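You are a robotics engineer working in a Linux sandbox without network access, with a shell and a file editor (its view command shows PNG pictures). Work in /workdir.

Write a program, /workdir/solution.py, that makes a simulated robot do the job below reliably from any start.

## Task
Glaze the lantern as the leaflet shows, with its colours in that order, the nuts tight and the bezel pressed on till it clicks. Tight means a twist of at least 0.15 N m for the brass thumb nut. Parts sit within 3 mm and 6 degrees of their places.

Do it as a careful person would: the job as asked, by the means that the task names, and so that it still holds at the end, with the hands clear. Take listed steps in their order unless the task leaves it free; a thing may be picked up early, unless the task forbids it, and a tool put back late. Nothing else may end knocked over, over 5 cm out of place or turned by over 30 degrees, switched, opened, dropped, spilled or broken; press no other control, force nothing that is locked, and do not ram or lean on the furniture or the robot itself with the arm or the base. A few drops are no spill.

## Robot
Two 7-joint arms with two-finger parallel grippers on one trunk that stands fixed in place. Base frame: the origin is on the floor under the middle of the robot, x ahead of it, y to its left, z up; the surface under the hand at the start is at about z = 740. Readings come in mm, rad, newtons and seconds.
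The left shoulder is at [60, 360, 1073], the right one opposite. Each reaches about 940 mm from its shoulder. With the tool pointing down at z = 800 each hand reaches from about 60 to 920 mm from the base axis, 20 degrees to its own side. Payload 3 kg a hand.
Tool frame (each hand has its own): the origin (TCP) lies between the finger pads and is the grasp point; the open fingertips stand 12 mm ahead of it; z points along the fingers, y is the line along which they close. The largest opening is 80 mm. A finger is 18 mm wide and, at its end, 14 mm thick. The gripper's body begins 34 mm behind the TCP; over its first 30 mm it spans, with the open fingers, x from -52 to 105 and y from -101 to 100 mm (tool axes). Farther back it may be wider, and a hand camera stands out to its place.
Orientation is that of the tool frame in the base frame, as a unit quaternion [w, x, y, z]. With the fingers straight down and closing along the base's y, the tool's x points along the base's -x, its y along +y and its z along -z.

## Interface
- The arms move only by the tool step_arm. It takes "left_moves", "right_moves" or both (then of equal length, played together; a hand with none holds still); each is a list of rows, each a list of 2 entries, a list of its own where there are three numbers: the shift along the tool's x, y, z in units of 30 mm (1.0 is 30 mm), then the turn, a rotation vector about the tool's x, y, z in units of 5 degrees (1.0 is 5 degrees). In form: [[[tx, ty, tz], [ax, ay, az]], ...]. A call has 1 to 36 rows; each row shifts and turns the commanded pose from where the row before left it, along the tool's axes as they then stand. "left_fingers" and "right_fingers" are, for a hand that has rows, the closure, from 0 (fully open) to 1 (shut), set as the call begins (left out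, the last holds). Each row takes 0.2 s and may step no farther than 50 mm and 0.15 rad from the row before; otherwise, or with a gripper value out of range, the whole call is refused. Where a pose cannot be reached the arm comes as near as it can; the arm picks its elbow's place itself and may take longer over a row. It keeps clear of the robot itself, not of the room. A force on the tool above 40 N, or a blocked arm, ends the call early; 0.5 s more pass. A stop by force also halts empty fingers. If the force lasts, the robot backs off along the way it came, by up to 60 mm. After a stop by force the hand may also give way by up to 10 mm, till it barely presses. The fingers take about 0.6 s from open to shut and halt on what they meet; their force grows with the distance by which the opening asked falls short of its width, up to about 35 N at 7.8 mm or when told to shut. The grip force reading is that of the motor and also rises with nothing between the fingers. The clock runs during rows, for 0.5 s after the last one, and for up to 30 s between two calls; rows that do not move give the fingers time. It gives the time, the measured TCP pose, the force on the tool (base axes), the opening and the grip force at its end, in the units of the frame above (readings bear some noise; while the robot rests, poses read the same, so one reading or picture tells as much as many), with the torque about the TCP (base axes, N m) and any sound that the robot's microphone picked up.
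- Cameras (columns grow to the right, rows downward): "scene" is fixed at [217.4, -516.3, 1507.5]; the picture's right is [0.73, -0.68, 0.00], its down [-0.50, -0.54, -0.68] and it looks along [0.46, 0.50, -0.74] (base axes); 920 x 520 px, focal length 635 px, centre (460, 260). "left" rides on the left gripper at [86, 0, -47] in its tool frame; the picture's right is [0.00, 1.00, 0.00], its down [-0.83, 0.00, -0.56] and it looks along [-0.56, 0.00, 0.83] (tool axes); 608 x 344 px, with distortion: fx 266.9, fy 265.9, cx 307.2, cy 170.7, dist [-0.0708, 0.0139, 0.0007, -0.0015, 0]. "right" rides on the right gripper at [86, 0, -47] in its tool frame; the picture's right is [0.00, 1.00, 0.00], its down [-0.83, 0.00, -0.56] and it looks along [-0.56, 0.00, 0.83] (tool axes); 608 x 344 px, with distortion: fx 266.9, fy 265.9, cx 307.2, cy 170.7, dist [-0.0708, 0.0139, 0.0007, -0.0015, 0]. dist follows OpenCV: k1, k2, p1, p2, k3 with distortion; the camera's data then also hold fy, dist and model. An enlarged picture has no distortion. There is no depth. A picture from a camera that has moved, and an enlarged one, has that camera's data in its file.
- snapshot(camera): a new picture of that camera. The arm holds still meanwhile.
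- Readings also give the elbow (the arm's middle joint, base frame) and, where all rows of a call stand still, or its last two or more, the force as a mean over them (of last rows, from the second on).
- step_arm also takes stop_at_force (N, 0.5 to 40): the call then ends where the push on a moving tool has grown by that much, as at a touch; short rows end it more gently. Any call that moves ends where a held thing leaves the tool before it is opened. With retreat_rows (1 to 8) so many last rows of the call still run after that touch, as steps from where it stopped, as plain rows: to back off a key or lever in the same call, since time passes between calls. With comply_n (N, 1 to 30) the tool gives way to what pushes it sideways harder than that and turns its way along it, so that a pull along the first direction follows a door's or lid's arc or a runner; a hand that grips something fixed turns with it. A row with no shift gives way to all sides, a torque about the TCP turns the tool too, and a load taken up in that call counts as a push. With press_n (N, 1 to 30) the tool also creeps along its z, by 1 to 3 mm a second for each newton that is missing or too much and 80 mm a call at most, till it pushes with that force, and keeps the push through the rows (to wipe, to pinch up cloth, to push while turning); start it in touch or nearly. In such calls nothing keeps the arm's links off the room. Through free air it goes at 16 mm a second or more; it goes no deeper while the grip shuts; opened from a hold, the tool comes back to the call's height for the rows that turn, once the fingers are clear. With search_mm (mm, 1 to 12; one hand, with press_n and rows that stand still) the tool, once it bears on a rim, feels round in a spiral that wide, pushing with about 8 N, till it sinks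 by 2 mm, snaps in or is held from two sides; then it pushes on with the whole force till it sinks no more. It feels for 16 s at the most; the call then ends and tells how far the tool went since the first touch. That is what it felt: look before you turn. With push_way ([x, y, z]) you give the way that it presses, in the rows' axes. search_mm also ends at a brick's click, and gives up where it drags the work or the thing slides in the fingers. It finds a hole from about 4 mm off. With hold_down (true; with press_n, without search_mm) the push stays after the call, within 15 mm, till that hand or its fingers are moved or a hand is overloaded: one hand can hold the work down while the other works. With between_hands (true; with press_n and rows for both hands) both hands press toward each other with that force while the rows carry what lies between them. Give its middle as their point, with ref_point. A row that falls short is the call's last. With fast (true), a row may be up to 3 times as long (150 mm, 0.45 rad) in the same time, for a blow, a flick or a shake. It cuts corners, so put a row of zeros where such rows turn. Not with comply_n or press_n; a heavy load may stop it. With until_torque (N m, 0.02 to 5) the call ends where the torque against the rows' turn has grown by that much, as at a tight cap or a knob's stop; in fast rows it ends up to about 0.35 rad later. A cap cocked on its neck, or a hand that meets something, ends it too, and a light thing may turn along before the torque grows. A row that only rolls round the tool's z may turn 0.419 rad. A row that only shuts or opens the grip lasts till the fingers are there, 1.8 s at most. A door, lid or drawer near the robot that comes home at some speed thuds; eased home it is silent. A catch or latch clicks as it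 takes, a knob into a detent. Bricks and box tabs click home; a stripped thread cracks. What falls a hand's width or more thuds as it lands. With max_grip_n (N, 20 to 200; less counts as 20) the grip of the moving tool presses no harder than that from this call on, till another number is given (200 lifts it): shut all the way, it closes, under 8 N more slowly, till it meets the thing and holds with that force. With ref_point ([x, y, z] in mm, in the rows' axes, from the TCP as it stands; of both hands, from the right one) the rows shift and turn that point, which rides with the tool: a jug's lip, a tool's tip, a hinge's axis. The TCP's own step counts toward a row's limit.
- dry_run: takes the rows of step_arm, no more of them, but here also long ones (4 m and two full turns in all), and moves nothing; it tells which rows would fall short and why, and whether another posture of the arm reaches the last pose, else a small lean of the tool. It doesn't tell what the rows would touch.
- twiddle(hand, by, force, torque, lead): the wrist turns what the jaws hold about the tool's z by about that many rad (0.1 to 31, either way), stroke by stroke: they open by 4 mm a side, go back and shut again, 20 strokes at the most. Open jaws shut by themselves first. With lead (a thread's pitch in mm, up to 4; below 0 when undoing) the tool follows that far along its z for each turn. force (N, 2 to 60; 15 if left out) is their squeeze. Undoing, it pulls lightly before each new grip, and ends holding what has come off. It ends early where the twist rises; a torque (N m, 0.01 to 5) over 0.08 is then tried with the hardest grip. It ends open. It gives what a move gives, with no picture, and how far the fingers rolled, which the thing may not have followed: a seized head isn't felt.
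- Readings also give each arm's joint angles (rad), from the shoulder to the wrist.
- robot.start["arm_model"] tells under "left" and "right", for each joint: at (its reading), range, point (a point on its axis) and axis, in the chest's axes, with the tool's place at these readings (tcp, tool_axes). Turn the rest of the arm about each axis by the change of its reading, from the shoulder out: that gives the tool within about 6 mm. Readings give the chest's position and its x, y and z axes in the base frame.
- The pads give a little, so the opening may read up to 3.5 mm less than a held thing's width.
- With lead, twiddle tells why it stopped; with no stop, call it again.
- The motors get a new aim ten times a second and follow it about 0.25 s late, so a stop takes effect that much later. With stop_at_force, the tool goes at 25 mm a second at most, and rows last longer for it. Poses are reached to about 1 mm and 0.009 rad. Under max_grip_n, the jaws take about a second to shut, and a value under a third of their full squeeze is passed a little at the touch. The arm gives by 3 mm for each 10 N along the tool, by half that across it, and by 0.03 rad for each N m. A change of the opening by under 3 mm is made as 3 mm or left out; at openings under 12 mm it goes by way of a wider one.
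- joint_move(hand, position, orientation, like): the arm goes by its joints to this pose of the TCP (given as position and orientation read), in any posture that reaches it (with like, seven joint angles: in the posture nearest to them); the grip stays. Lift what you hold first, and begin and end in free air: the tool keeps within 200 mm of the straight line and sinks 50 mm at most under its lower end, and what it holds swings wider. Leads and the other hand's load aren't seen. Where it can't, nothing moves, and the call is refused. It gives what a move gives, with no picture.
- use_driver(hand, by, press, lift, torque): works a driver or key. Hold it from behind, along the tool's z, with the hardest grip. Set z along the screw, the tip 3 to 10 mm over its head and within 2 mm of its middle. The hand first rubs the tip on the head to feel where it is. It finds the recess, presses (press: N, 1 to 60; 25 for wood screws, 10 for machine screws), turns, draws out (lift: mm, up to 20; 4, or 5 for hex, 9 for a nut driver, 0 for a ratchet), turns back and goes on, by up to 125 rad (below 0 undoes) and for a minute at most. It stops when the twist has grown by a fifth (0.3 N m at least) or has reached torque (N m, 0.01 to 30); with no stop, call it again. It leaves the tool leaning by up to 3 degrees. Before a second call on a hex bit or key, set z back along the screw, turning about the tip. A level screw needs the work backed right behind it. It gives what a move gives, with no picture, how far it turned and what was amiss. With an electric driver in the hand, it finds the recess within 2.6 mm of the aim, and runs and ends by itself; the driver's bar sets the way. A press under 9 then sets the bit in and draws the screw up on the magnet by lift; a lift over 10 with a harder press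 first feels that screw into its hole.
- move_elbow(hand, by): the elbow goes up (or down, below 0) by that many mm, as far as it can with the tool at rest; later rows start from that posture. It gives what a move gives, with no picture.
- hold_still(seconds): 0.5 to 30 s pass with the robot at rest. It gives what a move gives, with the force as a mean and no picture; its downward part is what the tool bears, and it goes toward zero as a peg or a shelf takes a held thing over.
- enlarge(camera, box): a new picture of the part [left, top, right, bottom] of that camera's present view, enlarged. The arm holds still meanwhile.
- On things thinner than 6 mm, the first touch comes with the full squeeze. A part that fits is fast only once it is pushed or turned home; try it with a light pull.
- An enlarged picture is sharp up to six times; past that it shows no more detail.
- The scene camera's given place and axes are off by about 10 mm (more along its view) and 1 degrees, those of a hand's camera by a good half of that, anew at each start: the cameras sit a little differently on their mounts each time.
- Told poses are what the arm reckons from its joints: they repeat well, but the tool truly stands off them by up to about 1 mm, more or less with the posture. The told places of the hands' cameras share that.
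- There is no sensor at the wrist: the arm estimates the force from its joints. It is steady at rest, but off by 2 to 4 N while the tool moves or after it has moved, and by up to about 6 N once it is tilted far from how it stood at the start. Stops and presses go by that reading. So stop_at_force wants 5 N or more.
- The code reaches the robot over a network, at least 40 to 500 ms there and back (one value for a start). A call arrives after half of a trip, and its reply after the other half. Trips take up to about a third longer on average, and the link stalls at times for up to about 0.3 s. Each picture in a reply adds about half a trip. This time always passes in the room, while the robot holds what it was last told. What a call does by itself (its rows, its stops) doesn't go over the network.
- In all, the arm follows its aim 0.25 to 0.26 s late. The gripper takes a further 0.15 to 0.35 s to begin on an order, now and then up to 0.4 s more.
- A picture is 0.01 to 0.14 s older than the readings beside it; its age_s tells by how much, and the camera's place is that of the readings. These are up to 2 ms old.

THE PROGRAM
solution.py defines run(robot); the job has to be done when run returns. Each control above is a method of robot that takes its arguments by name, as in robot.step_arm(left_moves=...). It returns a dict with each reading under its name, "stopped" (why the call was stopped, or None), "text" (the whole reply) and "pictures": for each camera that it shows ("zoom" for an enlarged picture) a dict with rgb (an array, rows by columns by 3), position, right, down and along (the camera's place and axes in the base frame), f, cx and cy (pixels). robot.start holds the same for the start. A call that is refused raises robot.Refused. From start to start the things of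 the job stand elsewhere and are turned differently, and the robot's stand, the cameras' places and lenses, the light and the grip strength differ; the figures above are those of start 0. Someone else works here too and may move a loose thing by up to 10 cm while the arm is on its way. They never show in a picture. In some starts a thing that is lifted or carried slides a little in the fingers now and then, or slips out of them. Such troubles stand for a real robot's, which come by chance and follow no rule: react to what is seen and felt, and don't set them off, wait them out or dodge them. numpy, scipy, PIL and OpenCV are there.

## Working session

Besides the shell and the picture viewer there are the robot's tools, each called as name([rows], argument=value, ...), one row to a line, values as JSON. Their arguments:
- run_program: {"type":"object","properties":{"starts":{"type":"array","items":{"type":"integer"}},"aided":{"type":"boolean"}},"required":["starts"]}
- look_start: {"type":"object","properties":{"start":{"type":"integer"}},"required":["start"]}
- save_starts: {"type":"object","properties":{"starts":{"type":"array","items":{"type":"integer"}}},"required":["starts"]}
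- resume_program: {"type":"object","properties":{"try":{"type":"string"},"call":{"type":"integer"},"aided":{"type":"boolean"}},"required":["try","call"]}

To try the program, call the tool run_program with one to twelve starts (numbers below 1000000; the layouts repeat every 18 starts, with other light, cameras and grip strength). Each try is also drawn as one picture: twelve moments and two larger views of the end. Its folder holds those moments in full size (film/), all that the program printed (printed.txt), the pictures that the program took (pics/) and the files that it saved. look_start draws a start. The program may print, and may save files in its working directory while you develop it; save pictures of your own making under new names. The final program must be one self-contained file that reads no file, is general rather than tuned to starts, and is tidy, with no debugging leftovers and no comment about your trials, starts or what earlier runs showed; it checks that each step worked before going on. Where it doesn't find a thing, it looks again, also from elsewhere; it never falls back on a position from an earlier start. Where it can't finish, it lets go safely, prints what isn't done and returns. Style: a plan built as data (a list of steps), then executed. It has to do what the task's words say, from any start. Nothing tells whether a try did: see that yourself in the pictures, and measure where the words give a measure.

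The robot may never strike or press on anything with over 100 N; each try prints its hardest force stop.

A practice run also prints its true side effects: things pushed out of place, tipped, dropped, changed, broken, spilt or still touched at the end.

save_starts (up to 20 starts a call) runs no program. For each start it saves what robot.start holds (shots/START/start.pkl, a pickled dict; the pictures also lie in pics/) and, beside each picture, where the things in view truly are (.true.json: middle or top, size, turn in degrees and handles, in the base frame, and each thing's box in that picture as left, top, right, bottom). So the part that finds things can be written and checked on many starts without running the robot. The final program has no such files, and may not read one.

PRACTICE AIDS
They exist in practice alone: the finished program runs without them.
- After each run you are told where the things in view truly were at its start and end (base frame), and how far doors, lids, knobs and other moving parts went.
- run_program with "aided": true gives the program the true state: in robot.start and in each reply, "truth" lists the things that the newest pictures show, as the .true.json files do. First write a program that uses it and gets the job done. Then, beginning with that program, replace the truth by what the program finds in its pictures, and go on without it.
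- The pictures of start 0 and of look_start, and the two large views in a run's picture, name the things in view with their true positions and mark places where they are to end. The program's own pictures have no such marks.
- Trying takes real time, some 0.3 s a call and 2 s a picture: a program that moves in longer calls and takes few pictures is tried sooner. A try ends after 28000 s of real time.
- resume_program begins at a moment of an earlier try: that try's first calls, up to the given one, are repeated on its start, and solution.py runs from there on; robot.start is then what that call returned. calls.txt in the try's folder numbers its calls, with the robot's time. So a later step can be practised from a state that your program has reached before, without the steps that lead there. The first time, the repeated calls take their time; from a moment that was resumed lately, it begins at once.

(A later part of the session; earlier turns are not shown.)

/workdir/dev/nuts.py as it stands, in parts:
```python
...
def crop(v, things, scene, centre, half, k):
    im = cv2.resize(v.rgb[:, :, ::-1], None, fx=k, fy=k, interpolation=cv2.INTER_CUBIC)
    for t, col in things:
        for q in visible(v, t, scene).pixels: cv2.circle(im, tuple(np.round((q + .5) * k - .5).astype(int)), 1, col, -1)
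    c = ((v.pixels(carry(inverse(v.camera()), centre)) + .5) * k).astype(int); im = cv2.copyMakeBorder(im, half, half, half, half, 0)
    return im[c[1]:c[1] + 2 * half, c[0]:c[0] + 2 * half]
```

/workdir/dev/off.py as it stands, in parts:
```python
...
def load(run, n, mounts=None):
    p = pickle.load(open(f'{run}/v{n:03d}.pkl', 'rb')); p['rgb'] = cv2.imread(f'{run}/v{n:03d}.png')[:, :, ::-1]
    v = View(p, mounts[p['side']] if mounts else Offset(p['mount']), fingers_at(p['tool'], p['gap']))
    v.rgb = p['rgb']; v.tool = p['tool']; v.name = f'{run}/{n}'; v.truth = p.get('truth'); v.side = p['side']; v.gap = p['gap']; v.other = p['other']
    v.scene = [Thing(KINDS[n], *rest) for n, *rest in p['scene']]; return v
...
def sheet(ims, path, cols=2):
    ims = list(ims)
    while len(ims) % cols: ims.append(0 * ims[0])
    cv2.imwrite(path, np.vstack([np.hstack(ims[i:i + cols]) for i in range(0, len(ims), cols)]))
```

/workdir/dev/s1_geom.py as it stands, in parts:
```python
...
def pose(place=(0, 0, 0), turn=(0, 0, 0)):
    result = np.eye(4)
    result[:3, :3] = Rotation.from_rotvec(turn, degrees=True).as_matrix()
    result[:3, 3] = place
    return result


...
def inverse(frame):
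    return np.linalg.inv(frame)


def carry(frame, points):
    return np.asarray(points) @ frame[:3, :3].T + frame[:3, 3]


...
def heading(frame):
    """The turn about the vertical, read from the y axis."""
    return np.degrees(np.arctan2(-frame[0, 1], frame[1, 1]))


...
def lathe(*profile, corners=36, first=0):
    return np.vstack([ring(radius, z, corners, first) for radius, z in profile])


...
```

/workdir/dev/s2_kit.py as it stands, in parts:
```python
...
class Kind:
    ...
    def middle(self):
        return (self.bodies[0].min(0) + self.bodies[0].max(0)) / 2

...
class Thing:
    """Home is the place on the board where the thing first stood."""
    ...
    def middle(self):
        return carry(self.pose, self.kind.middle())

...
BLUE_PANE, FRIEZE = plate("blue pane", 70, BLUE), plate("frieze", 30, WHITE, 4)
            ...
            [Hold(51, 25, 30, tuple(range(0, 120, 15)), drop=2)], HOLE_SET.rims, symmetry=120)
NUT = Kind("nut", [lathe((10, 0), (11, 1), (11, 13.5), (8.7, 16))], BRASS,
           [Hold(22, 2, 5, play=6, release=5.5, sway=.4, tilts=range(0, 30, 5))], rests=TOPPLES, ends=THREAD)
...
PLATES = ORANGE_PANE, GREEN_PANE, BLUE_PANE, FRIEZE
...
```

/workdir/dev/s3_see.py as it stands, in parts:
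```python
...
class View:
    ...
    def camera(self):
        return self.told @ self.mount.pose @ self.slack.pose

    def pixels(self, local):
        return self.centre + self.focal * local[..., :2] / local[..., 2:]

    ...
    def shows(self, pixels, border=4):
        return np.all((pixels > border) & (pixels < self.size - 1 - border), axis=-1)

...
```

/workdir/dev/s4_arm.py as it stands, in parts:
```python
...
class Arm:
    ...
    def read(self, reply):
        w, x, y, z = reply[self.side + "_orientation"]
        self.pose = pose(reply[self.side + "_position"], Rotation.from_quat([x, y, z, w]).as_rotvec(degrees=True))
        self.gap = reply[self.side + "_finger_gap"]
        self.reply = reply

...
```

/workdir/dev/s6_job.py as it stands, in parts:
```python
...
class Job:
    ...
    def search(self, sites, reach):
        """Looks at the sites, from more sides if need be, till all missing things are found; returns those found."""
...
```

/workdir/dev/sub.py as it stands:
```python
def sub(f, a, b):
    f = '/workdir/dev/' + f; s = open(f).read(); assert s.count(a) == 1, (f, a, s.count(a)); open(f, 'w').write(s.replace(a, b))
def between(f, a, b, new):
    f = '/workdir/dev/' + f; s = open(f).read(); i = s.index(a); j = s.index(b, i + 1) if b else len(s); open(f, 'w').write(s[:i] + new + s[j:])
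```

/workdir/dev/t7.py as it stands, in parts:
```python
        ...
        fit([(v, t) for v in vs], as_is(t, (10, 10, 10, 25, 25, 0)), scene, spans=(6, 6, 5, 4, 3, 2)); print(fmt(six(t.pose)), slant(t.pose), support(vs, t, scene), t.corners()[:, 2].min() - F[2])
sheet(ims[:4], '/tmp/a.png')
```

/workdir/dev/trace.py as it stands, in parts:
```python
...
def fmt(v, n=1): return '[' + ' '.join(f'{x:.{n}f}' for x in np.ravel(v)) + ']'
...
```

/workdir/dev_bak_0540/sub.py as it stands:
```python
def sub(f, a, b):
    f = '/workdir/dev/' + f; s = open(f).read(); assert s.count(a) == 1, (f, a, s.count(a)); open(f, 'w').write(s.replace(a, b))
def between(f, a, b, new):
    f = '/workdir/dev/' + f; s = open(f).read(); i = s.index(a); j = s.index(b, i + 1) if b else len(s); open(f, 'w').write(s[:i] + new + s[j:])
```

```bash
cd /workdir; cat dev/trace.py; cat dev/off.py; cat dev/nuts.py; cat dev/st3.py; cat dev/lg.sh; ls runs; ls runs/024_start193 | head -30
```

```text
# ======== development tracing
import sys, time, pickle, os, traceback
T0 = time.time(); LOG = None; JOB = None; NPIC = [0]; CALLS = [0]; TRUTH = [[]]; LASTT = [0]
def say(*a): print(f'{LASTT[0]:4.0f}', *a, file=LOG, flush=True)
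def six(T): return np.r_[T[:3, 3], turn_of(T)]
def fmt(v, n=1): return '[' + ' '.join(f'{x:.{n}f}' for x in np.ravel(v)) + ']'
class Spy:
    def __init__(s, r): s.r = r; s.start = r.start; s.Refused = r.Refused
    def __getattr__(s, name):
        def call(**kw):
            r = getattr(s.r, name)(**kw); CALLS[0] += 1; LASTT[0] = r.get('t', LASTT[0]); LASTTEXT[0] = r['text']
            if name == 'enlarge': TRUTH[0] = r.get('truth') or []
            h = [l for l in r['text'].split('\n') if l.startswith('heard')]
            if h: say('   HEARD', h)
            return r
        return call
def wrapm(cls, name):
    def deco(f):
        old = getattr(cls, name); setattr(cls, name, lambda s, *a, **k: f(old, s, *a, **k))
    return deco
@wrapm(Arm, 'follow')
def _(old, s, way, gap=None, **g):
    ok = old(s, way, gap, **g); r = s.reply; s.torque = np.array(r[s.side + '_wrist_torque']); e = six(inverse(way[-1]) @ s.pose)
    tag = 'F' if 'stop_at_force' in g else 'T' if 'until_torque' in g else 'g' if gap is not None and len(way) == 1 else 'm'
    say(f'   .{tag}', s.side[0], len(way), 'ok' if ok else 'NO', fmt(s.pose[:3, 3]), f'y{heading(s.pose):.0f}', 'e', fmt(s.pose[:3, 3] - way[-1][:3, 3]), f'{np.linalg.norm(e[3:]):.1f}', 'F', fmt(r[s.side + '_wrist_force'], 0), f'Tz {s.torque[2]:.2f} Tt {-s.torque @ s.pose[:3, 2]:.2f} gap {s.gap}', 'j', fmt(r[s.side + '_joint angles'][:3]), (r['stopped'] or '')[:90].replace('stopped in ', ''))
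    return ok
@wrapm(Arm, 'look')
def _(old, s, *a, **k):
    real = s.robot.enlarge; got = {}
    class Once:
        def enlarge(_, **kw): got.update(real(**kw)); return got
    keep, s.robot = s.robot, Once(); v = old(s, *a, **k); s.robot = keep
    NPIC[0] += 1; v.n = NPIC[0]; pic = dict(got['pictures']['zoom']); rgb = pic.pop('rgb')
    cv2.imwrite(f'v{v.n:03d}.png', rgb[:, :, ::-1])
    pic.update(side=s.side, tool=s.pose, gap=s.gap, mount=s.mount.pose, truth=TRUTH[0], scene=dump_scene(JOB), other=(JOB.other(s).pose, JOB.other(s).gap))
    pickle.dump(pic, open(f'v{v.n:03d}.pkl', 'wb')); return v
def dump_scene(j): return [(t.kind.name, t.pose.copy(), t.fitted, t.home) for t in j.scene]
NAMES = {'candle': 'battery candle', 'chimney': 'glass chimney', 'frieze': 'leaded frieze', 'roof': 'lantern roof', 'roundel': 'red glass roundel'}
def vs_truth(t, truth=None):
    n = NAMES.get(t.kind.name, t.kind.name.replace(' ', ' lantern ')); c = [x for x in truth or TRUTH[0] if x['name'] == n]
    if not c: return ''
    mid = carry(t.pose, [0, 0, {'candle': 45, 'chimney': 47.3, 'frieze': 15, 'roof': 19, 'roundel': 2.1}.get(t.kind.name, t.kind.middle()[2])])
    x = min(c, key=lambda x: np.linalg.norm(x['centre'] - mid)); return 'true-est ' + fmt(x['centre'] - mid) + (f" tilt {x['tilt']}" if x.get('tilt') else '')
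_support = support
def support(views, thing, scene, *a):
    s = _support(views, thing, scene, *a)
    TRIES.append(s)
    if hasattr(views[0], 'n') and not QUIET[0]: say('   sup', thing.kind.name, [v.n for v in views], f'{s:.2f}')
    return s
QUIET = [0]
_recognise = recognise
def recognise(views, *a):
    QUIET[0] = 1; found = _recognise(views, *a); QUIET[0] = 0
    say(' found', found and found[0].kind.name, f'wall {time.time() - T0:.0f}', *[fmt(t.pose[:2, 3] - JOB.frame.pose[:2, 3], 0) + f'{wrap(heading(t.pose), t.kind.symmetry or 1):.0f}/{sorted(contrast(v, t, JOB.scene) for v in views)[-2]:.2f}/{_support(views, t, JOB.scene):.2f}' for t in found]); return found
@wrapm(Job, 'calibrate')
def _(old, s):
    old(s); say('CAL', fmt(six(s.frame.pose), 2), 'L', fmt(six(s.left.mount.pose), 2), 'R', fmt(six(s.right.mount.pose), 2))
def tl(t): return np.degrees(np.arctan2(-t[2, 0], -t[2, 2]))
@wrapm(Job, 'choose')
def _(old, s, step, later):
    b = old(s, step, later)
    if b.goal is not None: say(f'== {len(PLAN) - len(later) - 1} turn {step.kind.name} {b.arm.side} cost {b.cost:.0f} w{b.hold.width:.0f} tilt {b.thing.tilt()} -> {slant(b.goal):.0f} hand y{heading(b.pick_pose()):.0f} t{tl(b.pick_pose()):.0f} -> y{heading(b.goal @ b.grasp):.0f} t{tl(b.goal @ b.grasp):.0f} to', fmt((b.goal - s.frame.pose)[:2, 3], 0), f'call {CALLS[0]}'); return b
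    say(f'== {len(PLAN) - len(later) - 1} {step.kind.name} {heading(step.seat):.0f} {b.arm.side} cost {b.cost:.0f} w{b.hold.width} tilt {tl(b.grasp):.0f} drop {b.placing.lift:.1f} stroke {b.placing.stroke} from', fmt((b.thing.pose - s.frame.pose)[:2, 3], 0), f'call {CALLS[0]} wall {time.time() - T0:.0f}'); return b
@wrapm(Arm, 'could_follow')
def _(old, s, way):
    ok = old(s, way); say('   dry', s.side[0], ok, '' if ok else LASTTEXT[0][:200].replace('\n', ' ')); return ok
_fp = find_posture
def find_posture(views, thing, scene):
    QUIET[0] = 1; TRIES.clear(); _fp(views, thing, scene); QUIET[0] = 0; others = [o for o in scene if o is not thing]
    ev = [agreement(views, Thing(thing.kind.ends, w), others + [Thing(thing.kind, w)], 1) for w in (thing.pose, thing.flipped())] if thing.kind.ends else []
    say(' POSTURE', thing.kind.name, [v.n for v in views], 'tilt', thing.tilt(), f'yaw {heading(thing.pose):.0f} at', fmt(thing.middle() - JOB.frame.pose[:3, 3]), fmt(TRIES, 2), 'ends', fmt(ev, 0), vs_truth(thing))
TRIES = []; LASTTEXT = ['']
@wrapm(Job, 'pick')
def _(old, s, b):
    before = b.thing.pose
    try: old(s, b)
    finally: say(' pick d', fmt(six(inverse(before) @ b.thing.pose)), vs_truth(b.thing))
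@wrapm(Job, 'inspect')
def _(old, s, arm, thing, base, belief):
    a, b = thing.pose, base.pose; r = old(s, arm, thing, base, belief)
    say(' hover' if s.held is not None else ' check', f'v{NPIC[0]} sup {r:.2f} d', fmt(six(inverse(a) @ thing.pose)), 'base d', fmt(six(inverse(b) @ base.pose)[[0, 1, 2, 5]]), 'at', fmt(np.r_[base.pose[:3, 3], heading(base.pose)]), vs_truth(thing)); return r
@wrapm(Arm, 'lift_elbow')
def _(old, s):
    a, p = s.reply, s.pose; old(s)
    if s.reply is not a: say('   elbow', s.side[0], fmt(a[s.side + '_joint angles']), fmt(s.reply[s.side + '_joint angles']), fmt(s.pose[:3, 3] - p[:3, 3]))
@wrapm(Job, 'confirm')
def _(old, s, b, step):
    ok = old(s, b, step)
    if not ok: say(' CONFIRM FAIL')
    return ok
@wrapm(Job, 'find_again')
def _(old, s, thing): say(' LOST' if sys.exc_info()[1] else ' LOOK', sys.exc_info()[1] or ''); old(s, thing)
@wrapm(Job, 'do')
def _(old, s, step, later):
    pickle.dump(dict(call=CALLS[0], npic=NPIC[0], done=len(PLAN) - len(later) - 1, scene=dump_scene(s), level=s.level, arms=[dict(aim=a.aim, mount=a.mount.pose, eye=a.eye, shoulder=a.shoulder, lens={k: v for k, v in a.lens.items() if k != 'rgb'}) for a in s.arms]), open(f'state{len(PLAN) - len(later) - 1:02d}.pkl', 'wb'))
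    if len(PLAN) - len(later) - 1 >= STOP: raise Trouble('dev stop')
    old(s, step, later)
@wrapm(Job, '__init__')
def _(old, s, robot):
    global JOB; JOB = s; old(s, robot)
@wrapm(Job, 'survey')
def _(old, s):
    if not STATE: return old(s)
    K = {k.name: k for k in globals().values() if isinstance(k, Kind)}
    s.scene = [Thing(K[n], *rest) for n, *rest in STATE['scene']]; s.frame, s.board = s.scene[:2]; s.level = STATE['level']
    for a, d in zip(s.arms, STATE['arms']): a.aim, a.mount.pose, a.eye, a.shoulder = d['aim'], d['mount'], d['eye'], d['shoulder']
def EXTRA(robot): pass
_run = run; FULL = list(PLAN)
def run(robot):
    global LOG; LOG = open('log.txt', 'w'); EXTRA(robot); PLAN[:] = [s for s in FULL if s.kind.name.split()[-1] not in SKIP]
    if STATE:
        robot.start = dict(robot.start); CALLS[0] = STATE['call']; NPIC[0] = STATE['npic']
        if 'left_position' not in robot.start: robot.start = robot.hold_still(seconds=.5); CALLS[0] += 1
        robot.start['arm_model'] = {s: dict(point=[[60, y, 0]]) for s, y in (('left', 360), ('right', -360))}; robot.start['chest position'] = [0, 0, 1073]
        robot.start['pictures'] = {s: dict(d['lens'], rgb=np.zeros((344, 608, 3))) for s, d in zip(('left', 'right'), STATE['arms'])}
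        old = Job.do; Job.do = lambda s, step, later: old(s, step, later) if len(PLAN) - len(later) - 1 >= STATE['done'] else None
    try: _run(Spy(robot))
    except Exception: say(traceback.format_exc()); raise
    say('END', f'wall {time.time() - T0:.0f}')
import sys, glob, pickle, time, os
exec(''.join(open(f).read() for f in sorted(glob.glob('/workdir/dev/s[0-9]_*.py'))))
OFFS = {0: (0, 1, 4, 6, 7, 9), -50: (2, 3, 15), -100: (5, 10), -150: (8, 16), 50: (11, 12, 14, 17, 13)}
def FS(s): return np.array([770. + 50 * (s % 18 == 13), -100 + [k for k in OFFS if s % 18 in OFFS[k]][0], 760])
def six(T): return np.r_[T[:3, 3], turn_of(T)]
def fmt(v, n=1): return '[' + ' '.join(f'{x:.{n}f}' for x in np.ravel(v)) + ']'
def fingers_at(tool, gap): return [Thing(FINGER, tool @ spin(a) @ pose((0, gap / 2, 0))) for a in (0, 180)]
KINDS = {k.name: k for k in list(globals().values()) if isinstance(k, Kind)}
def load(run, n, mounts=None):
    p = pickle.load(open(f'{run}/v{n:03d}.pkl', 'rb')); p['rgb'] = cv2.imread(f'{run}/v{n:03d}.png')[:, :, ::-1]
    v = View(p, mounts[p['side']] if mounts else Offset(p['mount']), fingers_at(p['tool'], p['gap']))
    v.rgb = p['rgb']; v.tool = p['tool']; v.name = f'{run}/{n}'; v.truth = p.get('truth'); v.side = p['side']; v.gap = p['gap']; v.other = p['other']
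    v.scene = [Thing(KINDS[n], *rest) for n, *rest in p['scene']]; return v
def draw(v, things, scene, span=2.5):
    im = v.rgb[:, :, ::-1].copy()
    for t in things:
        m = visible(v, t, scene); out, clear = edges(v, m, span)
        for q, c in zip(m.pixels, clear): cv2.circle(im, tuple(np.round(q).astype(int)), 0, (255, 0, 255) if c > .3 else (255, 255, 0), -1)
    cv2.putText(im, v.name[-28:], (4, 12), 0, .4, (0, 255, 255)); return im
def sheet(ims, path, cols=2):
    ims = list(ims)
    while len(ims) % cols: ims.append(0 * ims[0])
    cv2.imwrite(path, np.vstack([np.hstack(ims[i:i + cols]) for i in range(0, len(ims), cols)]))
import re
exec(open('/workdir/dev/off.py').read())
def nut_cases(runs):
  for run in sorted(sum((glob.glob(f'runs/{r}_start*') for r in runs), [])):
    s = int(run.split('start')[1]); F = FS(s); txt = open(run + '/log.txt').read()
    for blk in re.split(r'\n(?= *\d+ == )', txt):
        if not re.match(r' *\d+ == \d+ nut', blk): continue
        hv = [int(x) for x in re.findall(r'hover v(\d+)', blk)]
        g = re.search(r'\.g . 1 ok \[(.*?)\]', blk)
        if not hv or not g: continue
        pv = load(run, int(re.search(r'sup nut \[(\d+)\]', blk)[1])); tool = pv.tool.copy(); tool[:3, 3] = [float(x) for x in g[1].split()]
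        true = min((F + (-150, y, 0) for y in (-55, 0, 55)), key=lambda p: np.linalg.norm(p - tool[:3, 3]))
        if np.linalg.norm((true - tool[:3, 3])[:2]) > 7: continue
        v, w = load(run, hv[0]), load(run, hv[0] - 1); t = max((t for t in v.scene if t.kind is NUT and not t.fitted), key=lambda t: t.pose[2, 3])
        w.fingers += [*fingers_at(v.tool, v.gap), Thing(HAND, v.tool)]
        held = inverse(v.tool) @ t.pose; tr = held.copy(); tr[:3, 3] = carry(inverse(tool), true); tr[1, 3] = held[1, 3]
        yield dict(name=run[5:] + ' ' + blk.split('== ')[1][:2], own=v, side=w, nut=t, true=v.tool @ tr, pick=pv, place=true, tries=len(re.findall(r'\.F', blk)) - 1, step=int(blk.split('== ')[1][:2]))
def crop(v, things, scene, centre, half, k):
    im = cv2.resize(v.rgb[:, :, ::-1], None, fx=k, fy=k, interpolation=cv2.INTER_CUBIC)
    for t, col in things:
        for q in visible(v, t, scene).pixels: cv2.circle(im, tuple(np.round((q + .5) * k - .5).astype(int)), 1, col, -1)
    c = ((v.pixels(carry(inverse(v.camera()), centre)) + .5) * k).astype(int); im = cv2.copyMakeBorder(im, half, half, half, half, 0)
    return im[c[1]:c[1] + 2 * half, c[0]:c[0] + 2 * half]
import re,glob,sys,numpy as np
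# per plate: tangential error before / after the first hover fit (relative to the frame's own error), tries, end heights
def vec(s): return np.array(s.split(),float)
rows=[]
for f in sorted(sum((glob.glob(f'/workdir/runs/{r}_start*/log.txt') for r in sys.argv[1:]),[])):
    txt=open(f).read(); st=int(re.search(r'start(\d+)',f)[1]); out=''
    for blk in txt.split(' == ')[1:]:
        h=blk.split('\n')[0]
        if 'pane' not in h and 'frieze' not in h: continue
        a=float(re.search(r'(pane|frieze) (\S+)',h)[2]); t=np.array([-np.sin(np.radians(a)),np.cos(np.radians(a)),0]); r=np.array([t[1],-t[0],0])
        hov=re.findall(r'hover v\d+ sup (\S+) d \[([^]]*)\] base d \[([^]]*)\] at \[([^]]*)\] true-est \[([^]]*)\]',blk)
        F=re.findall(r'\.F . \d+ (\S+) \[[^]]*\] y\S+ e \[([^]]*)\]',blk)[1:]
        if not hov: continue
        s,d,bd,at,te=hov[0]; d,at,te=vec(d),vec(at),vec(te)
        Ft=np.array([770,round(at[1]/50)*50,760.]) if st%18!=13 else np.array([786.,-69.6,760])
        rel=te-(Ft-at[:3]); rows.append(('frieze' in h,a,rel@t,rel@r,rel[2],d[1],len(F),' w3 ' in h))
        out+=f' | {"f" if "frieze" in h else "p"}{a%360:.0f}{"" if " w3 " in h else "E"} t{rel@t:+.1f} r{rel@r:+.1f} z{rel[2]:+.1f} '+','.join(f'{vec(e)[2]:.0f}' for ok,e in F)
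    print(st,out)
R=np.array(rows,float)
for k in (0,1):
    X=R[R[:,0]==k]; print('frieze' if k else 'pane',len(X),'rms t r z',np.sqrt((X[:,2:5]**2).mean(0)).round(2),'mean',X[:,2:5].mean(0).round(2),'tries',np.bincount(X[:,6].astype(int)))
    for a in sorted(set(X[:,1])):
        Y=X[X[:,1]==a]; print('  ',a,len(Y),'mean',Y[:,2:5].mean(0).round(2),'sd',Y[:,2:5].std(0).round(2),'tries',Y[:,6].mean().round(1))
#!/bin/bash
# lg.sh RUN START FROMSTEP [TOSTEP] [all]: log lines of these steps
f=/workdir/runs/$1_start$2/log.txt
awk -v a=$3 -v b=${4:-$3} '/ == /{n=$3} n!=""&&n>=a&&n<=b' $f | { if [ -z "$5" ]; then grep -v -E '^ *[0-9]+ +(\.[mg] . [0-9]+ ok|sup)'; else cat; fi; } | sed -e "s# j \[[^]]*\]##" -e 's/(.* hand): the force on the tool changed.*//' -e 's/  */ /g' | cut -c1-170
002_start0
003_start0
004_start0
005_start0
006_start0
007_start0
008_start0
009_start0
009_start11
009_start13
009_start2
009_start5
009_start8
010_start0
011_start0
011_start1
011_start10
011_start11
011_start12
011_start2
011_start3
011_start4
011_start5
011_start6
011_start7
011_start8
012_start0
013_start0
014_start0
014_start11
014_start8
015_start0
015_start11
015_start12
015_start13
015_start3
015_start5
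015_start6
015_start8
016_start12
017_start12
018_start0
018_start11
018_start12
018_start13
018_start3
018_start5
018_start6
018_start8
019_start18
019_start20
019_start22
019_start23
019_start25
019_start26
019_start27
019_start29
019_start30
019_start31
019_start32
019_start49
020_start109
020_start110
020_start112
020_start115
020_start118
020_start119
020_start121
020_start122
020_start123
020_start124
020_start125
020_start139
021_start144
021_start146
021_start147
021_start149
021_start152
021_start155
022_start162
022_start164
022_start167
022_start170
022_start173
022_start175
023_start164
023_start170
023_start175
024_start180
024_start182
024_start185
024_start188
024_start191
024_start193
024_start196
024_start199
024_start201
024_start208
024_start210
024_start215
calls.txt
film
film.png
log.txt
pics
printed.txt
solution.py
state00.pkl
state01.pkl
state02.pkl
state03.pkl
v001.pkl
v001.png
v002.pkl
v002.png
v003.pkl
v003.png
v004.pkl
v004.png
v005.pkl
v005.png
v006.pkl
v006.png
v007.pkl
v007.png
v008.pkl
v008.png
v009.pkl
v009.png
v010.pkl
```

```bash
cd /workdir; dev/lg.sh 024 193 3 | head -50; python3 - <<'E'
import pickle
p=pickle.load(open('runs/024_start193/v030.pkl','rb'))
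for t in p['truth'][:30]: print(t)
E
```

```text
 230 == 3 green pane -120 right cost 18 w3 tilt 0 drop 0.0 stroke 0 from [-68 143] call 109 wall 616
 245 .F r 5 ok [720.5 86.8 829.7] y90 e [0.7 0.2 0.7] 0.2 F [2 1 2] Tz 0.15 Tt 0.15 gap 20.9 
 248 pick d [-0.9 -1.0 -0.0 0.0 0.0 -0.4] true-est [0.2 0.4 1.1]
 256 hover v45 sup 0.21 d [-0.5 1.3 -8.5 -0.9 0.7 0.2] base d [-0.8 -2.1 -1.2 -0.1] at [787.6 -69.3 759.1 -0.4] true-est [-1.3 1.8 0.4] tilt 9
 259 hover v47 sup 0.25 d [-0.6 0.2 -1.1 0.8 0.2 -0.4] base d [-0.1 0.4 -0.5 -0.0] at [787.5 -68.8 758.6 -0.4] true-est [-2.0 1.5 2.3] tilt 10
 263 .F r 26 NO [748.4 -115.5 952.5] y150 e [1.0 -0.0 102.2] 0.3 F [1 -0 1] Tz -0.02 Tt -0.02 gap 1.8 row 8 
 265 hover v49 sup 0.16 d [-0.4 0.9 -5.4 -0.9 0.1 0.0] base d [0.1 -0.2 0.0 0.1] at [787.6 -69.0 758.7 -0.3] true-est [-2.6 1.4 2.9] tilt 13
 267 hover v51 sup 0.23 d [0.0 1.2 -0.6 -1.3 -0.1 0.1] base d [-0.4 -0.3 0.2 -0.0] at [787.3 -69.3 758.8 -0.4] true-est [-0.9 0.6 4.2] tilt 14
 269 hover v53 sup 0.23 d [-0.3 1.0 0.4 -0.9 0.5 -0.4] base d [0.3 0.4 -0.2 0.1] at [787.5 -68.9 758.6 -0.3] true-est [1.9 -0.5 2.9] tilt 15
 274 .F r 26 NO [754.9 -119.1 950.0] y150 e [0.9 0.4 93.8] 0.2 F [-0 -0 2] Tz 0.01 Tt 0.02 gap 1.8 row 9 
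 276 hover v55 sup 0.26 d [0.5 0.2 -2.0 -0.1 -0.1 -0.0] base d [-0.1 -0.1 -0.1 -0.1] at [787.4 -69.0 758.5 -0.3] true-est [0.9 -0.7 4.7] tilt 16
 280 .F r 25 NO [755.7 -121.0 949.2] y150 e [0.6 -0.4 91.2] 0.2 F [1 1 1] Tz 0.12 Tt 0.11 gap 1.8 row 9 
 283 hover v57 sup 0.26 d [0.1 0.5 -1.4 -0.1 -0.1 0.1] base d [0.0 -0.0 0.0 0.2] at [787.5 -69.0 758.5 -0.2] true-est [1.2 -0.7 7.3] tilt 18
 287 .F r 26 NO [753.7 -119.4 950.2] y150 e [0.0 0.3 90.8] 0.3 F [1 -1 1] Tz 0.03 Tt 0.04 gap 1.8 row 9 
 289 hover v59 sup 0.27 d [0.0 0.0 0.1 0.4 -0.2 -0.0] base d [0.1 0.2 0.1 -0.2] at [787.5 -68.8 758.6 -0.4] true-est [0.7 0.0 6.7] tilt 18
 294 .F r 25 NO [754.2 -120.6 949.7] y150 e [0.5 -0.3 90.4] 0.3 F [1 0 0] Tz 0.17 Tt 0.17 gap 1.8 row 10 
 296 hover v61 sup 0.21 d [0.1 0.9 0.5 -0.5 0.3 0.0] base d [-0.3 -0.2 -0.0 0.0] at [787.2 -69.1 758.5 -0.4] true-est [1.8 -0.8 5.9] tilt 18
 301 .F r 25 NO [756.4 -120.1 948.5] y150 e [0.6 -0.1 89.7] 0.2 F [1 -0 2] Tz 0.10 Tt 0.11 gap 1.8 row 10 
 303 hover v63 sup 0.20 d [-0.3 0.6 -1.8 -0.9 0.2 0.0] base d [-0.1 0.2 0.0 -0.0] at [787.2 -68.9 758.6 -0.4] true-est [1.8 -1.2 8.2] tilt 19
 308 .F r 25 NO [760.2 -123.5 946.9] y150 e [1.1 -0.4 86.3] 0.3 F [1 0 0] Tz 0.09 Tt 0.09 gap 1.8 row 10 
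 310 hover v65 sup 0.17 d [0.1 0.6 1.0 -0.4 -0.2 -0.1] base d [0.3 -0.1 0.0 0.2] at [787.5 -68.9 758.6 -0.2] true-est [2.9 -1.8 7.4] tilt 20
 314 .F r 25 NO [757.3 -121.4 948.0] y150 e [0.9 -0.3 88.3] 0.2 F [3 0 -0] Tz 0.10 Tt 0.08 gap 1.8 row 10 
 327 .F r 9 NO [720.6 73.5 855.0] y90 e [1.0 0.8 8.0] 0.3 F [0 1 1] Tz 0.21 Tt 0.21 gap 1.8 row 9 
 335 END wall 833
{'name': 'battery candle', 'centre': [788.0, -68.0, 842.0], 'size': [36.0, 36.0, 91.0], 'yaw': -2.0, 'tilt': 1, 'foot_top_z': [797.0, 888.0]}
{'name': 'glass chimney', 'centre': [892.0, 230.0, 807.0], 'size': [51.0, 51.0, 95.0], 'yaw': 0.0, 'tilt': 0, 'foot_top_z': [760.0, 855.0]}
{'name': 'orange lantern pane', 'centre': [720.0, 255.0, 795.0], 'size': [60.0, 3.0, 70.0], 'yaw': -90.0, 'tilt': 0, 'foot_top_z': [760.0, 830.0]}
{'name': 'leaded frieze', 'centre': [720.0, -355.0, 775.0], 'size': [60.0, 5.0, 30.0], 'yaw': -90.0, 'tilt': 0, 'foot_top_z': [760.0, 790.0]}
{'name': 'green lantern pane', 'centre': [720.0, 75.0, 795.0], 'size': [60.0, 3.0, 70.0], 'yaw': -90.0, 'tilt': 0, 'foot_top_z': [760.0, 830.0]}
{'name': 'leaded frieze', 'centre': [720.0, -175.0, 775.0], 'size': [60.0, 5.0, 30.0], 'yaw': -90.0, 'tilt': 0, 'foot_top_z': [760.0, 790.0]}
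{'name': 'blue lantern pane', 'centre': [720.0, 165.0, 795.0], 'size': [60.0, 3.0, 70.0], 'yaw': -90.0, 'tilt': 0, 'foot_top_z': [760.0, 830.0]}
{'name': 'leaded frieze', 'centre': [720.0, -265.0, 775.0], 'size': [60.0, 5.0, 30.0], 'yaw': -90.0, 'tilt': 0, 'foot_top_z': [760.0, 790.0]}
{'name': 'orange lantern pane', 'centre': [655.0, 165.0, 795.0], 'size': [60.0, 3.0, 70.0], 'yaw': -90.0, 'tilt': 0, 'foot_top_z': [760.0, 830.0]}
{'name': 'leaded frieze', 'centre': [655.0, -265.0, 775.0], 'size': [60.0, 5.0, 30.0], 'yaw': -90.0, 'tilt': 0, 'foot_top_z': [760.0, 790.0]}
{'name': 'green lantern pane', 'centre': [655.0, 255.0, 795.0], 'size': [60.0, 3.0, 70.0], 'yaw': -90.0, 'tilt': 0, 'foot_top_z': [760.0, 830.0]}
{'name': 'leaded frieze', 'centre': [655.0, -355.0, 775.0], 'size': [60.0, 5.0, 30.0], 'yaw': -90.0, 'tilt': 0, 'foot_top_z': [760.0, 790.0]}
{'name': 'blue lantern pane', 'centre': [655.0, 75.0, 795.0], 'size': [60.0, 3.0, 70.0], 'yaw': -90.0, 'tilt': 0, 'foot_top_z': [760.0, 830.0]}
{'name': 'leaded frieze', 'centre': [655.0, -175.0, 775.0], 'size': [60.0, 5.0, 30.0], 'yaw': -90.0, 'tilt': 0, 'foot_top_z': [760.0, 790.0]}
{'name': 'lantern roof', 'centre': [848.0, -295.0, 779.0], 'size': [174.0, 151.0, 38.0], 'yaw': -90.0, 'tilt': 0, 'foot_top_z': [760.0, 798.0]}
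{'name': 'red glass roundel', 'centre': [800.0, 150.0, 780.0], 'size': [45.0, 45.0, 5.0], 'yaw': 0.0, 'tilt': 0, 'foot_top_z': [778.0, 783.0]}
```

```bash
cd /workdir; dev/lg.sh 024 188 8; echo; dev/lg.sh 024 199 12; python3 dev/st3.py 024 | tail -16
```

```text
 440 == 8 frieze -0 right cost 1 w3 tilt 0 drop 0.0 stroke 0 from [-98 -124] call 201 wall 1011
 448 .F r 5 ok [669.0 -372.6 785.8] y90 e [-0.0 -0.0 0.3] 0.2 F [0 0 0] Tz 0.30 Tt 0.30 gap 21.2 
 451 pick d [-2.4 1.3 0.1 0.0 -0.0 0.1] true-est [1.0 -2.4 2.8]
 456 hover v67 sup 0.50 d [-2.2 -2.8 3.7 0.5 0.7 0.9] base d [-0.1 -0.4 -0.8 -0.1] at [769.0 -250.1 759.8 -0.4] true-est [2.1 0.5 -1.0]
 458 hover v69 sup 0.52 d [-0.5 0.7 -0.1 0.4 -0.3 0.8] base d [-0.2 0.1 0.0 -0.0] at [768.8 -250.0 759.8 -0.4] true-est [2.0 -0.1 -0.5] tilt 1
 463 .F r 11 NO [831.7 -247.3 902.3] y88 e [-0.3 0.7 35.3] 0.4 F [0 1 0] Tz 0.10 Tt 0.10 gap 2.2 row 6 
 465 hover v71 sup 0.50 d [0.1 0.1 -0.6 -0.8 0.0 0.5] base d [0.1 -0.0 -0.1 -0.0] at [768.9 -250.0 759.7 -0.4] true-est [2.1 -0.2 0.5] tilt 1
 470 .F r 12 NO [832.8 -248.5 901.8] y87 e [0.9 0.0 34.2] 0.1 F [0 1 2] Tz -0.05 Tt -0.05 gap 2.2 row 7 
 472 hover v73 sup 0.52 d [0.2 0.2 1.8 -0.7 -0.4 0.1] base d [0.2 0.1 0.3 0.1] at [769.1 -249.9 760.0 -0.3] true-est [2.6 0.6 -1.2]
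 476 .F r 12 NO [833.0 -247.1 901.6] y87 e [1.0 0.5 35.5] 0.2 F [0 0 1] Tz 0.04 Tt 0.04 gap 2.2 row 6 
 478 hover v75 sup 0.52 d [-0.1 -0.2 -0.9 1.2 0.2 0.0] base d [-0.2 -0.1 -0.2 -0.0] at [768.8 -250.0 759.8 -0.4] true-est [2.3 -0.3 -0.5]
 483 .F r 12 NO [832.9 -249.9 901.9] y87 e [1.0 -0.4 35.2] 0.6 F [0 0 0] Tz 0.05 Tt 0.05 gap 2.2 row 7 
 485 hover v77 sup 0.47 d [0.1 -0.7 -0.1 -1.2 -0.1 0.0] base d [-0.0 -0.0 -0.2 -0.0] at [768.8 -250.1 759.5 -0.4] true-est [2.7 -0.3 -0.3] tilt 1
 490 .F r 12 NO [834.0 -248.1 901.6] y87 e [1.1 0.1 34.9] 0.5 F [0 2 -0] Tz -0.05 Tt -0.05 gap 2.2 row 7 
 492 hover v79 sup 0.54 d [-0.0 0.6 -0.1 1.3 0.5 -0.4] base d [0.1 0.1 0.2 0.0] at [769.0 -250.0 759.7 -0.4] true-est [1.7 -0.6 -1.0] tilt 1
 497 .F r 12 ok [830.8 -247.9 869.9] y88 e [0.2 0.1 3.0] 0.8 F [0 1 5] Tz 0.51 Tt 0.51 gap 2.2 
 501 check v81 sup 0.43 d [-0.2 -0.0 0.3 0.0 0.0 0.0] base d [0.2 -0.2 0.1 -0.0] at [769.2 -250.1 759.8 -0.4] true-est [1.7 0.4 -0.0]

 434 == 12 frieze -120 right cost 2 w3 tilt 0 drop 0.0 stroke 0 from [-98 -215] call 237 wall 1079
 441 .F r 5 ok [669.5 -312.2 785.9] y91 e [0.4 0.2 0.2] 0.4 F [0 0 2] Tz 0.07 Tt 0.07 gap 21.3 
 444 pick d [-2.0 2.0 0.1 0.0 -0.0 -0.7] true-est [0.9 -2.6 2.6]
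 449 hover v84 sup 0.76 d [-2.1 -2.1 3.2 -0.3 0.4 1.7] base d [0.6 -0.4 -0.5 -0.0] at [769.7 -99.8 760.2 -0.3] true-est [1.2 0.9 -0.1]
 453 .F r 12 NO [738.6 -149.1 901.5] y148 e [0.1 0.3 33.9] 0.3 F [1 0 -0] Tz 0.04 Tt 0.04 gap 2.1 row 7 
 455 hover v86 sup 0.68 d [0.0 -0.1 -0.0 -0.3 0.0 0.1] base d [0.0 -0.2 -0.0 0.1] at [769.7 -100.0 760.2 -0.2] true-est [1.5 1.5 -1.0]
 459 .F r 11 NO [738.7 -148.9 901.7] y148 e [0.2 0.7 34.0] 0.3 F [0 1 1] Tz -0.02 Tt -0.02 gap 2.1 row 6 
 461 hover v88 sup 0.63 d [-0.1 -0.2 0.1 0.2 0.0 0.3] base d [-0.1 -0.2 -0.0 -0.1] at [769.6 -100.1 760.2 -0.3] true-est [1.0 1.4 -0.6] tilt 1
 465 .F r 11 NO [739.8 -149.9 901.7] y148 e [0.5 0.2 34.2] 0.2 F [0 -0 0] Tz 0.12 Tt 0.12 gap 2.1 row 6 
 467 hover v90 sup 0.65 d [0.2 -0.0 -0.1 0.3 -0.1 -0.2] base d [0.2 0.0 -0.1 0.1] at [769.8 -100.1 760.1 -0.2] true-est [1.0 1.8 -0.9] tilt 1
 471 .F r 12 NO [738.2 -148.2 901.8] y148 e [1.1 0.7 34.3] 0.2 F [-0 -1 1] Tz 0.04 Tt 0.04 gap 2.1 row 7 
 472 hover v92 sup 0.70 d [-0.5 -0.0 0.5 -0.3 -0.1 0.2] base d [-0.3 -0.0 0.1 -0.0] at [769.6 -100.1 760.2 -0.3] true-est [1.7 2.0 -0.3] tilt 1
 478 .F r 12 NO [738.1 -151.1 870.0] y149 e [0.3 -1.1 2.9] 0.9 F [-2 -3 3] Tz 0.36 Tt 0.36 gap 2.1 row 12 
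 480 check v94 sup 0.63 d [-0.4 -0.2 -0.1 -0.0 0.0 -0.0] base d [0.1 0.0 -0.2 0.0] at [769.7 -100.1 760.0 -0.3] true-est [1.0 -0.1 -0.1]
210  | p180 t+0.5 r-0.8 z-0.9 3 | p240 t+0.4 r+0.7 z-1.3 4 | p300 t+0.6 r+0.9 z-0.9 2 | p0 t-0.5 r+0.5 z-0.5 -1 | p60 t-0.9 r-0.2 z-1.0 1 | p120 t-0.4 r-0.6 z-0.3 3 | f0 t-0.8 r+0.3 z-0.7 3 | f60 t-1.2 r-0.1 z-0.6 3 | f300 t-0.1 r+0.0 z-0.2 3 | f120 t-0.3 r-0.4 z+0.0 2 | f240 t+0.1 r+0.5 z-1.0 3 | f180 t+0.3 r+0.6 z-0.7 3
215  | p180 t-0.4 r+0.1 z-0.2 3 | p240 t-0.1 r+1.3 z-1.0 4 | p300 t-0.0 r+0.1 z-0.2 3 | p0 t+0.5 r-0.4 z-0.5 0 | p60 t+0.7 r-0.3 z-0.4 -0 | p120 t+0.1 r-0.2 z-1.4 4 | f0 t+0.7 r-1.7 z+0.0 2 | f60 t-1.2 r+0.5 z-0.6 4 | f300 t+0.2 r-0.6 z-0.6 3 | f120 t-0.2 r+0.2 z+0.2 2 | f240 t+0.2 r+0.7 z-0.6 5 | f180 t-0.1 r+0.1 z-1.5 3
pane 68 rms t r z [0.52 0.68 0.85] mean [ 0.15  0.08 -0.72] tries [ 0 67  0  0  0  0  0  0  0  1]
   -120.0 12 mean [ 0.14 -0.15 -1.02] sd [0.44 0.82 0.5 ] tries 1.7
   -60.0 11 mean [ 0.35  0.8  -0.93] sd [0.35 0.34 0.33] tries 1.0
   -0.0 11 mean [-0.04  0.49 -0.7 ] sd [0.51 0.5  0.39] tries 1.0
   60.0 11 mean [ 0.25  0.1  -0.55] sd [0.49 0.33 0.41] tries 1.0
   120.0 11 mean [ 0.05 -0.3  -0.52] sd [0.24 0.43 0.5 ] tries 1.0
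   180.0 12 mean [ 0.17 -0.41 -0.57] sd [0.69 0.52 0.34] tries 1.0
frieze 66 rms t r z [0.55 0.67 0.74] mean [ 0.17  0.1  -0.46] tries [ 0 64  0  0  0  1  1]
   -120.0 11 mean [ 0.16  0.15 -0.85] sd [0.44 0.75 0.61] tries 1.4
   -60.0 11 mean [ 0.31  0.41 -0.62] sd [0.36 0.47 0.69] tries 1.0
   -0.0 11 mean [ 0.05  0.3  -0.5 ] sd [0.6  0.76 0.42] tries 1.5
   60.0 11 mean [-0.1   0.24 -0.49] sd [0.64 0.47 0.51] tries 1.0
   120.0 11 mean [ 0.17 -0.27  0.01] sd [0.29 0.58 0.23] tries 1.0
   180.0 11 mean [ 0.4  -0.25 -0.31] sd [0.57 0.55 0.54] tries 1.0
```

```bash
cd /workdir; python3 - <<'E'
exec(open('dev/sub.py').read())
sub('s2_kit.py','lathe((10, 0), (11, 1), (11, 13.5), (8.7, 16))','lathe((10.8, 0), (11.3, .5), (11.3, 13.8), (9.3, 16))')
E
cat > dev/e12.py <<'E'
exec(open('dev/nuts.py').read())
run='runs/024_start188'
txt=open(run+'/log.txt').read()
print(txt[:3000] if 0 else '')
n=int(re.search(r'== 8 frieze.*?sup frieze \[(\d+)\]',txt,re.S)[1]); print(n)
v=load(run,n)
fr=[t for t in v.scene if t.kind is FRIEZE]
for t in fr: print(fmt(t.pose[:3,3]), f'{heading(t.pose):.1f}')
for t in v.scene:
    if t.kind in PLATES[:3]: print(t.kind.name, fmt(t.pose[:3,3]))
for x in v.truth:
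    if 'frieze' in x['name']: print(x)
t=min(fr,key=lambda t:np.linalg.norm(t.pose[:2,3]-v.tool[:2,3]))
x=min((x for x in v.truth if 'frieze' in x['name']),key=lambda x:np.linalg.norm(x['centre']-t.middle()))
tr=Thing(FRIEZE,pose(np.subtract(x['centre'],(0,0,15)),(0,0,0)))
sc=[o for o in v.scene if o is not t]
a=crop(v,[(t,(255,0,255)),(tr,(0,255,0))],sc,t.middle(),330,2)
h=load(run,67); hw=load(run,66)
t2=max((t for t in h.scene if t.kind is FRIEZE),key=lambda t:t.pose[2,3])
b=crop(h,[],sc,t2.middle(),330,3)
cv2.imwrite('/tmp/a.png',np.hstack([a,b]))
E
python3 dev/e12.py
```

```text
65
[671.4 -373.9 757.1] 0.0
[604.4 -554.0 756.3] -1.7
[670.6 -554.8 756.7] 0.2
[670.9 -464.3 756.7] -0.2
[604.6 -373.3 756.0] 0.2
[604.8 -463.9 756.4] 0.8
orange pane [708.5 -249.3 774.6]
orange pane [830.2 -250.0 774.6]
green pane [738.3 -302.4 774.5]
green pane [799.8 -197.6 774.0]
blue pane [799.1 -302.5 774.4]
blue pane [738.9 -197.1 773.6]
{'name': 'leaded frieze', 'centre': [670.0, -555.0, 775.0], 'size': [60.0, 5.0, 30.0], 'yaw': -90.0, 'tilt': 0, 'foot_top_z': [760.0, 790.0]}
{'name': 'leaded frieze', 'centre': [670.0, -375.0, 775.0], 'size': [60.0, 5.0, 30.0], 'yaw': -90.0, 'tilt': 0, 'foot_top_z': [760.0, 790.0]}
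{'name': 'leaded frieze', 'centre': [670.0, -465.0, 775.0], 'size': [60.0, 5.0, 30.0], 'yaw': -90.0, 'tilt': 0, 'foot_top_z': [760.0, 790.0]}
{'name': 'leaded frieze', 'centre': [605.0, -465.0, 775.0], 'size': [60.0, 5.0, 30.0], 'yaw': -90.0, 'tilt': 0, 'foot_top_z': [760.0, 790.0]}
{'name': 'leaded frieze', 'centre': [605.0, -555.0, 775.0], 'size': [60.0, 5.0, 30.0], 'yaw': -90.0, 'tilt': 0, 'foot_top_z': [760.0, 790.0]}
{'name': 'leaded frieze', 'centre': [605.0, -375.0, 775.0], 'size': [60.0, 5.0, 30.0], 'yaw': -90.0, 'tilt': 0, 'foot_top_z': [760.0, 790.0]}
```

View /tmp/a.png

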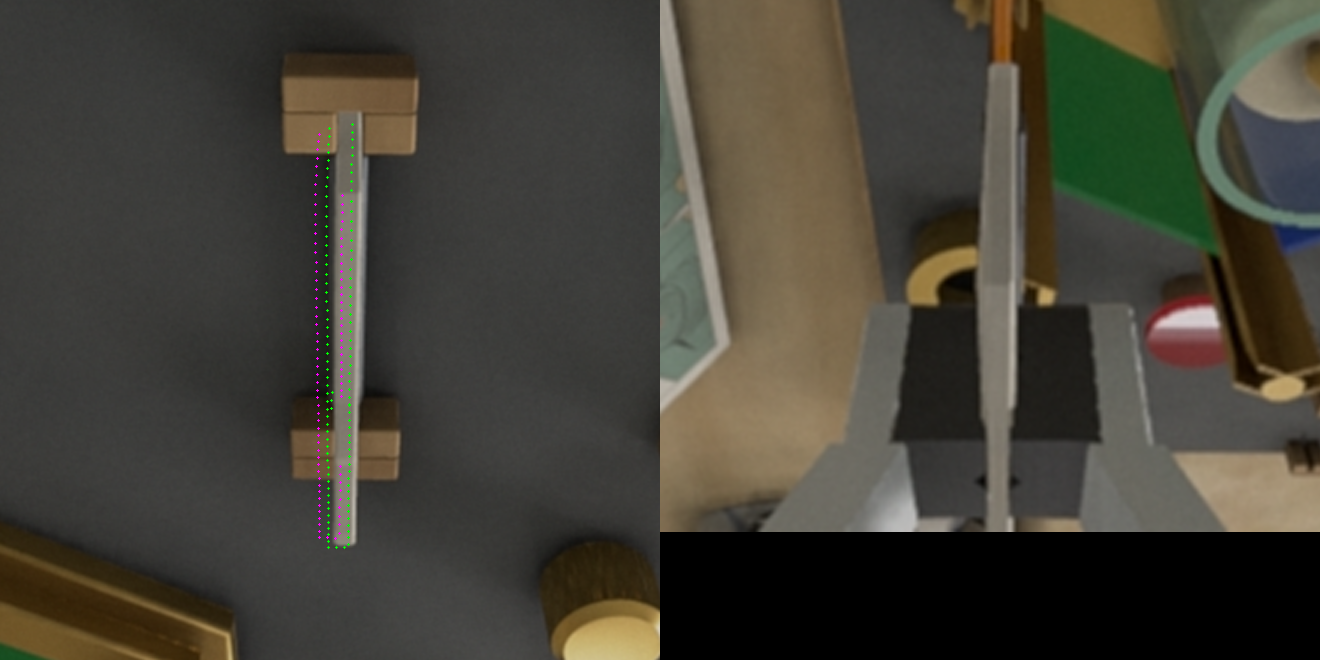

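```bash
cd /workdir; grep -E 'found|CAL' runs/024_start188/log.txt | head; cat > dev/e13.py <<'E'
exec(open('dev/nuts.py').read())
run='runs/024_start188'
sc=load(run,30).scene
fr=[t for t in sc if t.kind is FRIEZE]; t=fr[0]; print(fmt(t.pose[:3,3]))
tr=Thing(FRIEZE,pose((670,-375,760)))
ims=[]
for n in range(11,19):
    v=load(run,n); p=v.pixels(carry(inverse(v.camera()),t.middle()))
    if v.shows(p,20): print(n); ims.append(crop(v,[(t,(255,0,255)),(tr,(0,255,0))],[o for o in sc if o is not t],t.middle(),220,6))
sheet(ims,'/tmp/a.png',3)
E
python3 dev/e13.py
```

```text
  51 CAL [769.92 -250.39 760.08 -0.00 -0.00 -0.19] L [-5.65 1.38 -3.38 0.38 -0.36 0.18] R [2.57 -2.72 4.52 0.29 0.13 -0.37]
  82  found roof wall 169 [28 -245]-0/0.95/0.61
  82  found orange pane wall 233 [-100 305]-1/0.92/0.50 [-165 216]-0/0.95/0.43
  82  found green pane wall 258 [-165 305]-1/0.85/0.43 [-100 125]1/0.94/0.33
  82  found blue pane wall 321 [-165 126]-0/0.97/0.52 [-100 216]-1/0.95/0.52
  82  found candle wall 333 [-19 300]0/0.66/0.49
  82  found frieze wall 384 [-98 -124]0/0.99/0.52 [-165 -304]-2/0.97/0.52 [-99 -304]0/0.94/0.55 [-99 -214]-0/0.97/0.52 [-165 -123]0/0.97/0.37 [-165 -214]1/0.93/0.35
  82  found bezel wall 393 [73 174]-0/0.94/0.38
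  82  found roundel wall 403 [-20 200]0/1.00/0.56
  82  found nut wall 414 [-149 -54]0/0.97/0.38 [-149 -0]-0/0.96/0.33 [-150 56]0/0.89/0.36
[671.4 -373.9 757.1]
11
12
15
16
17
```

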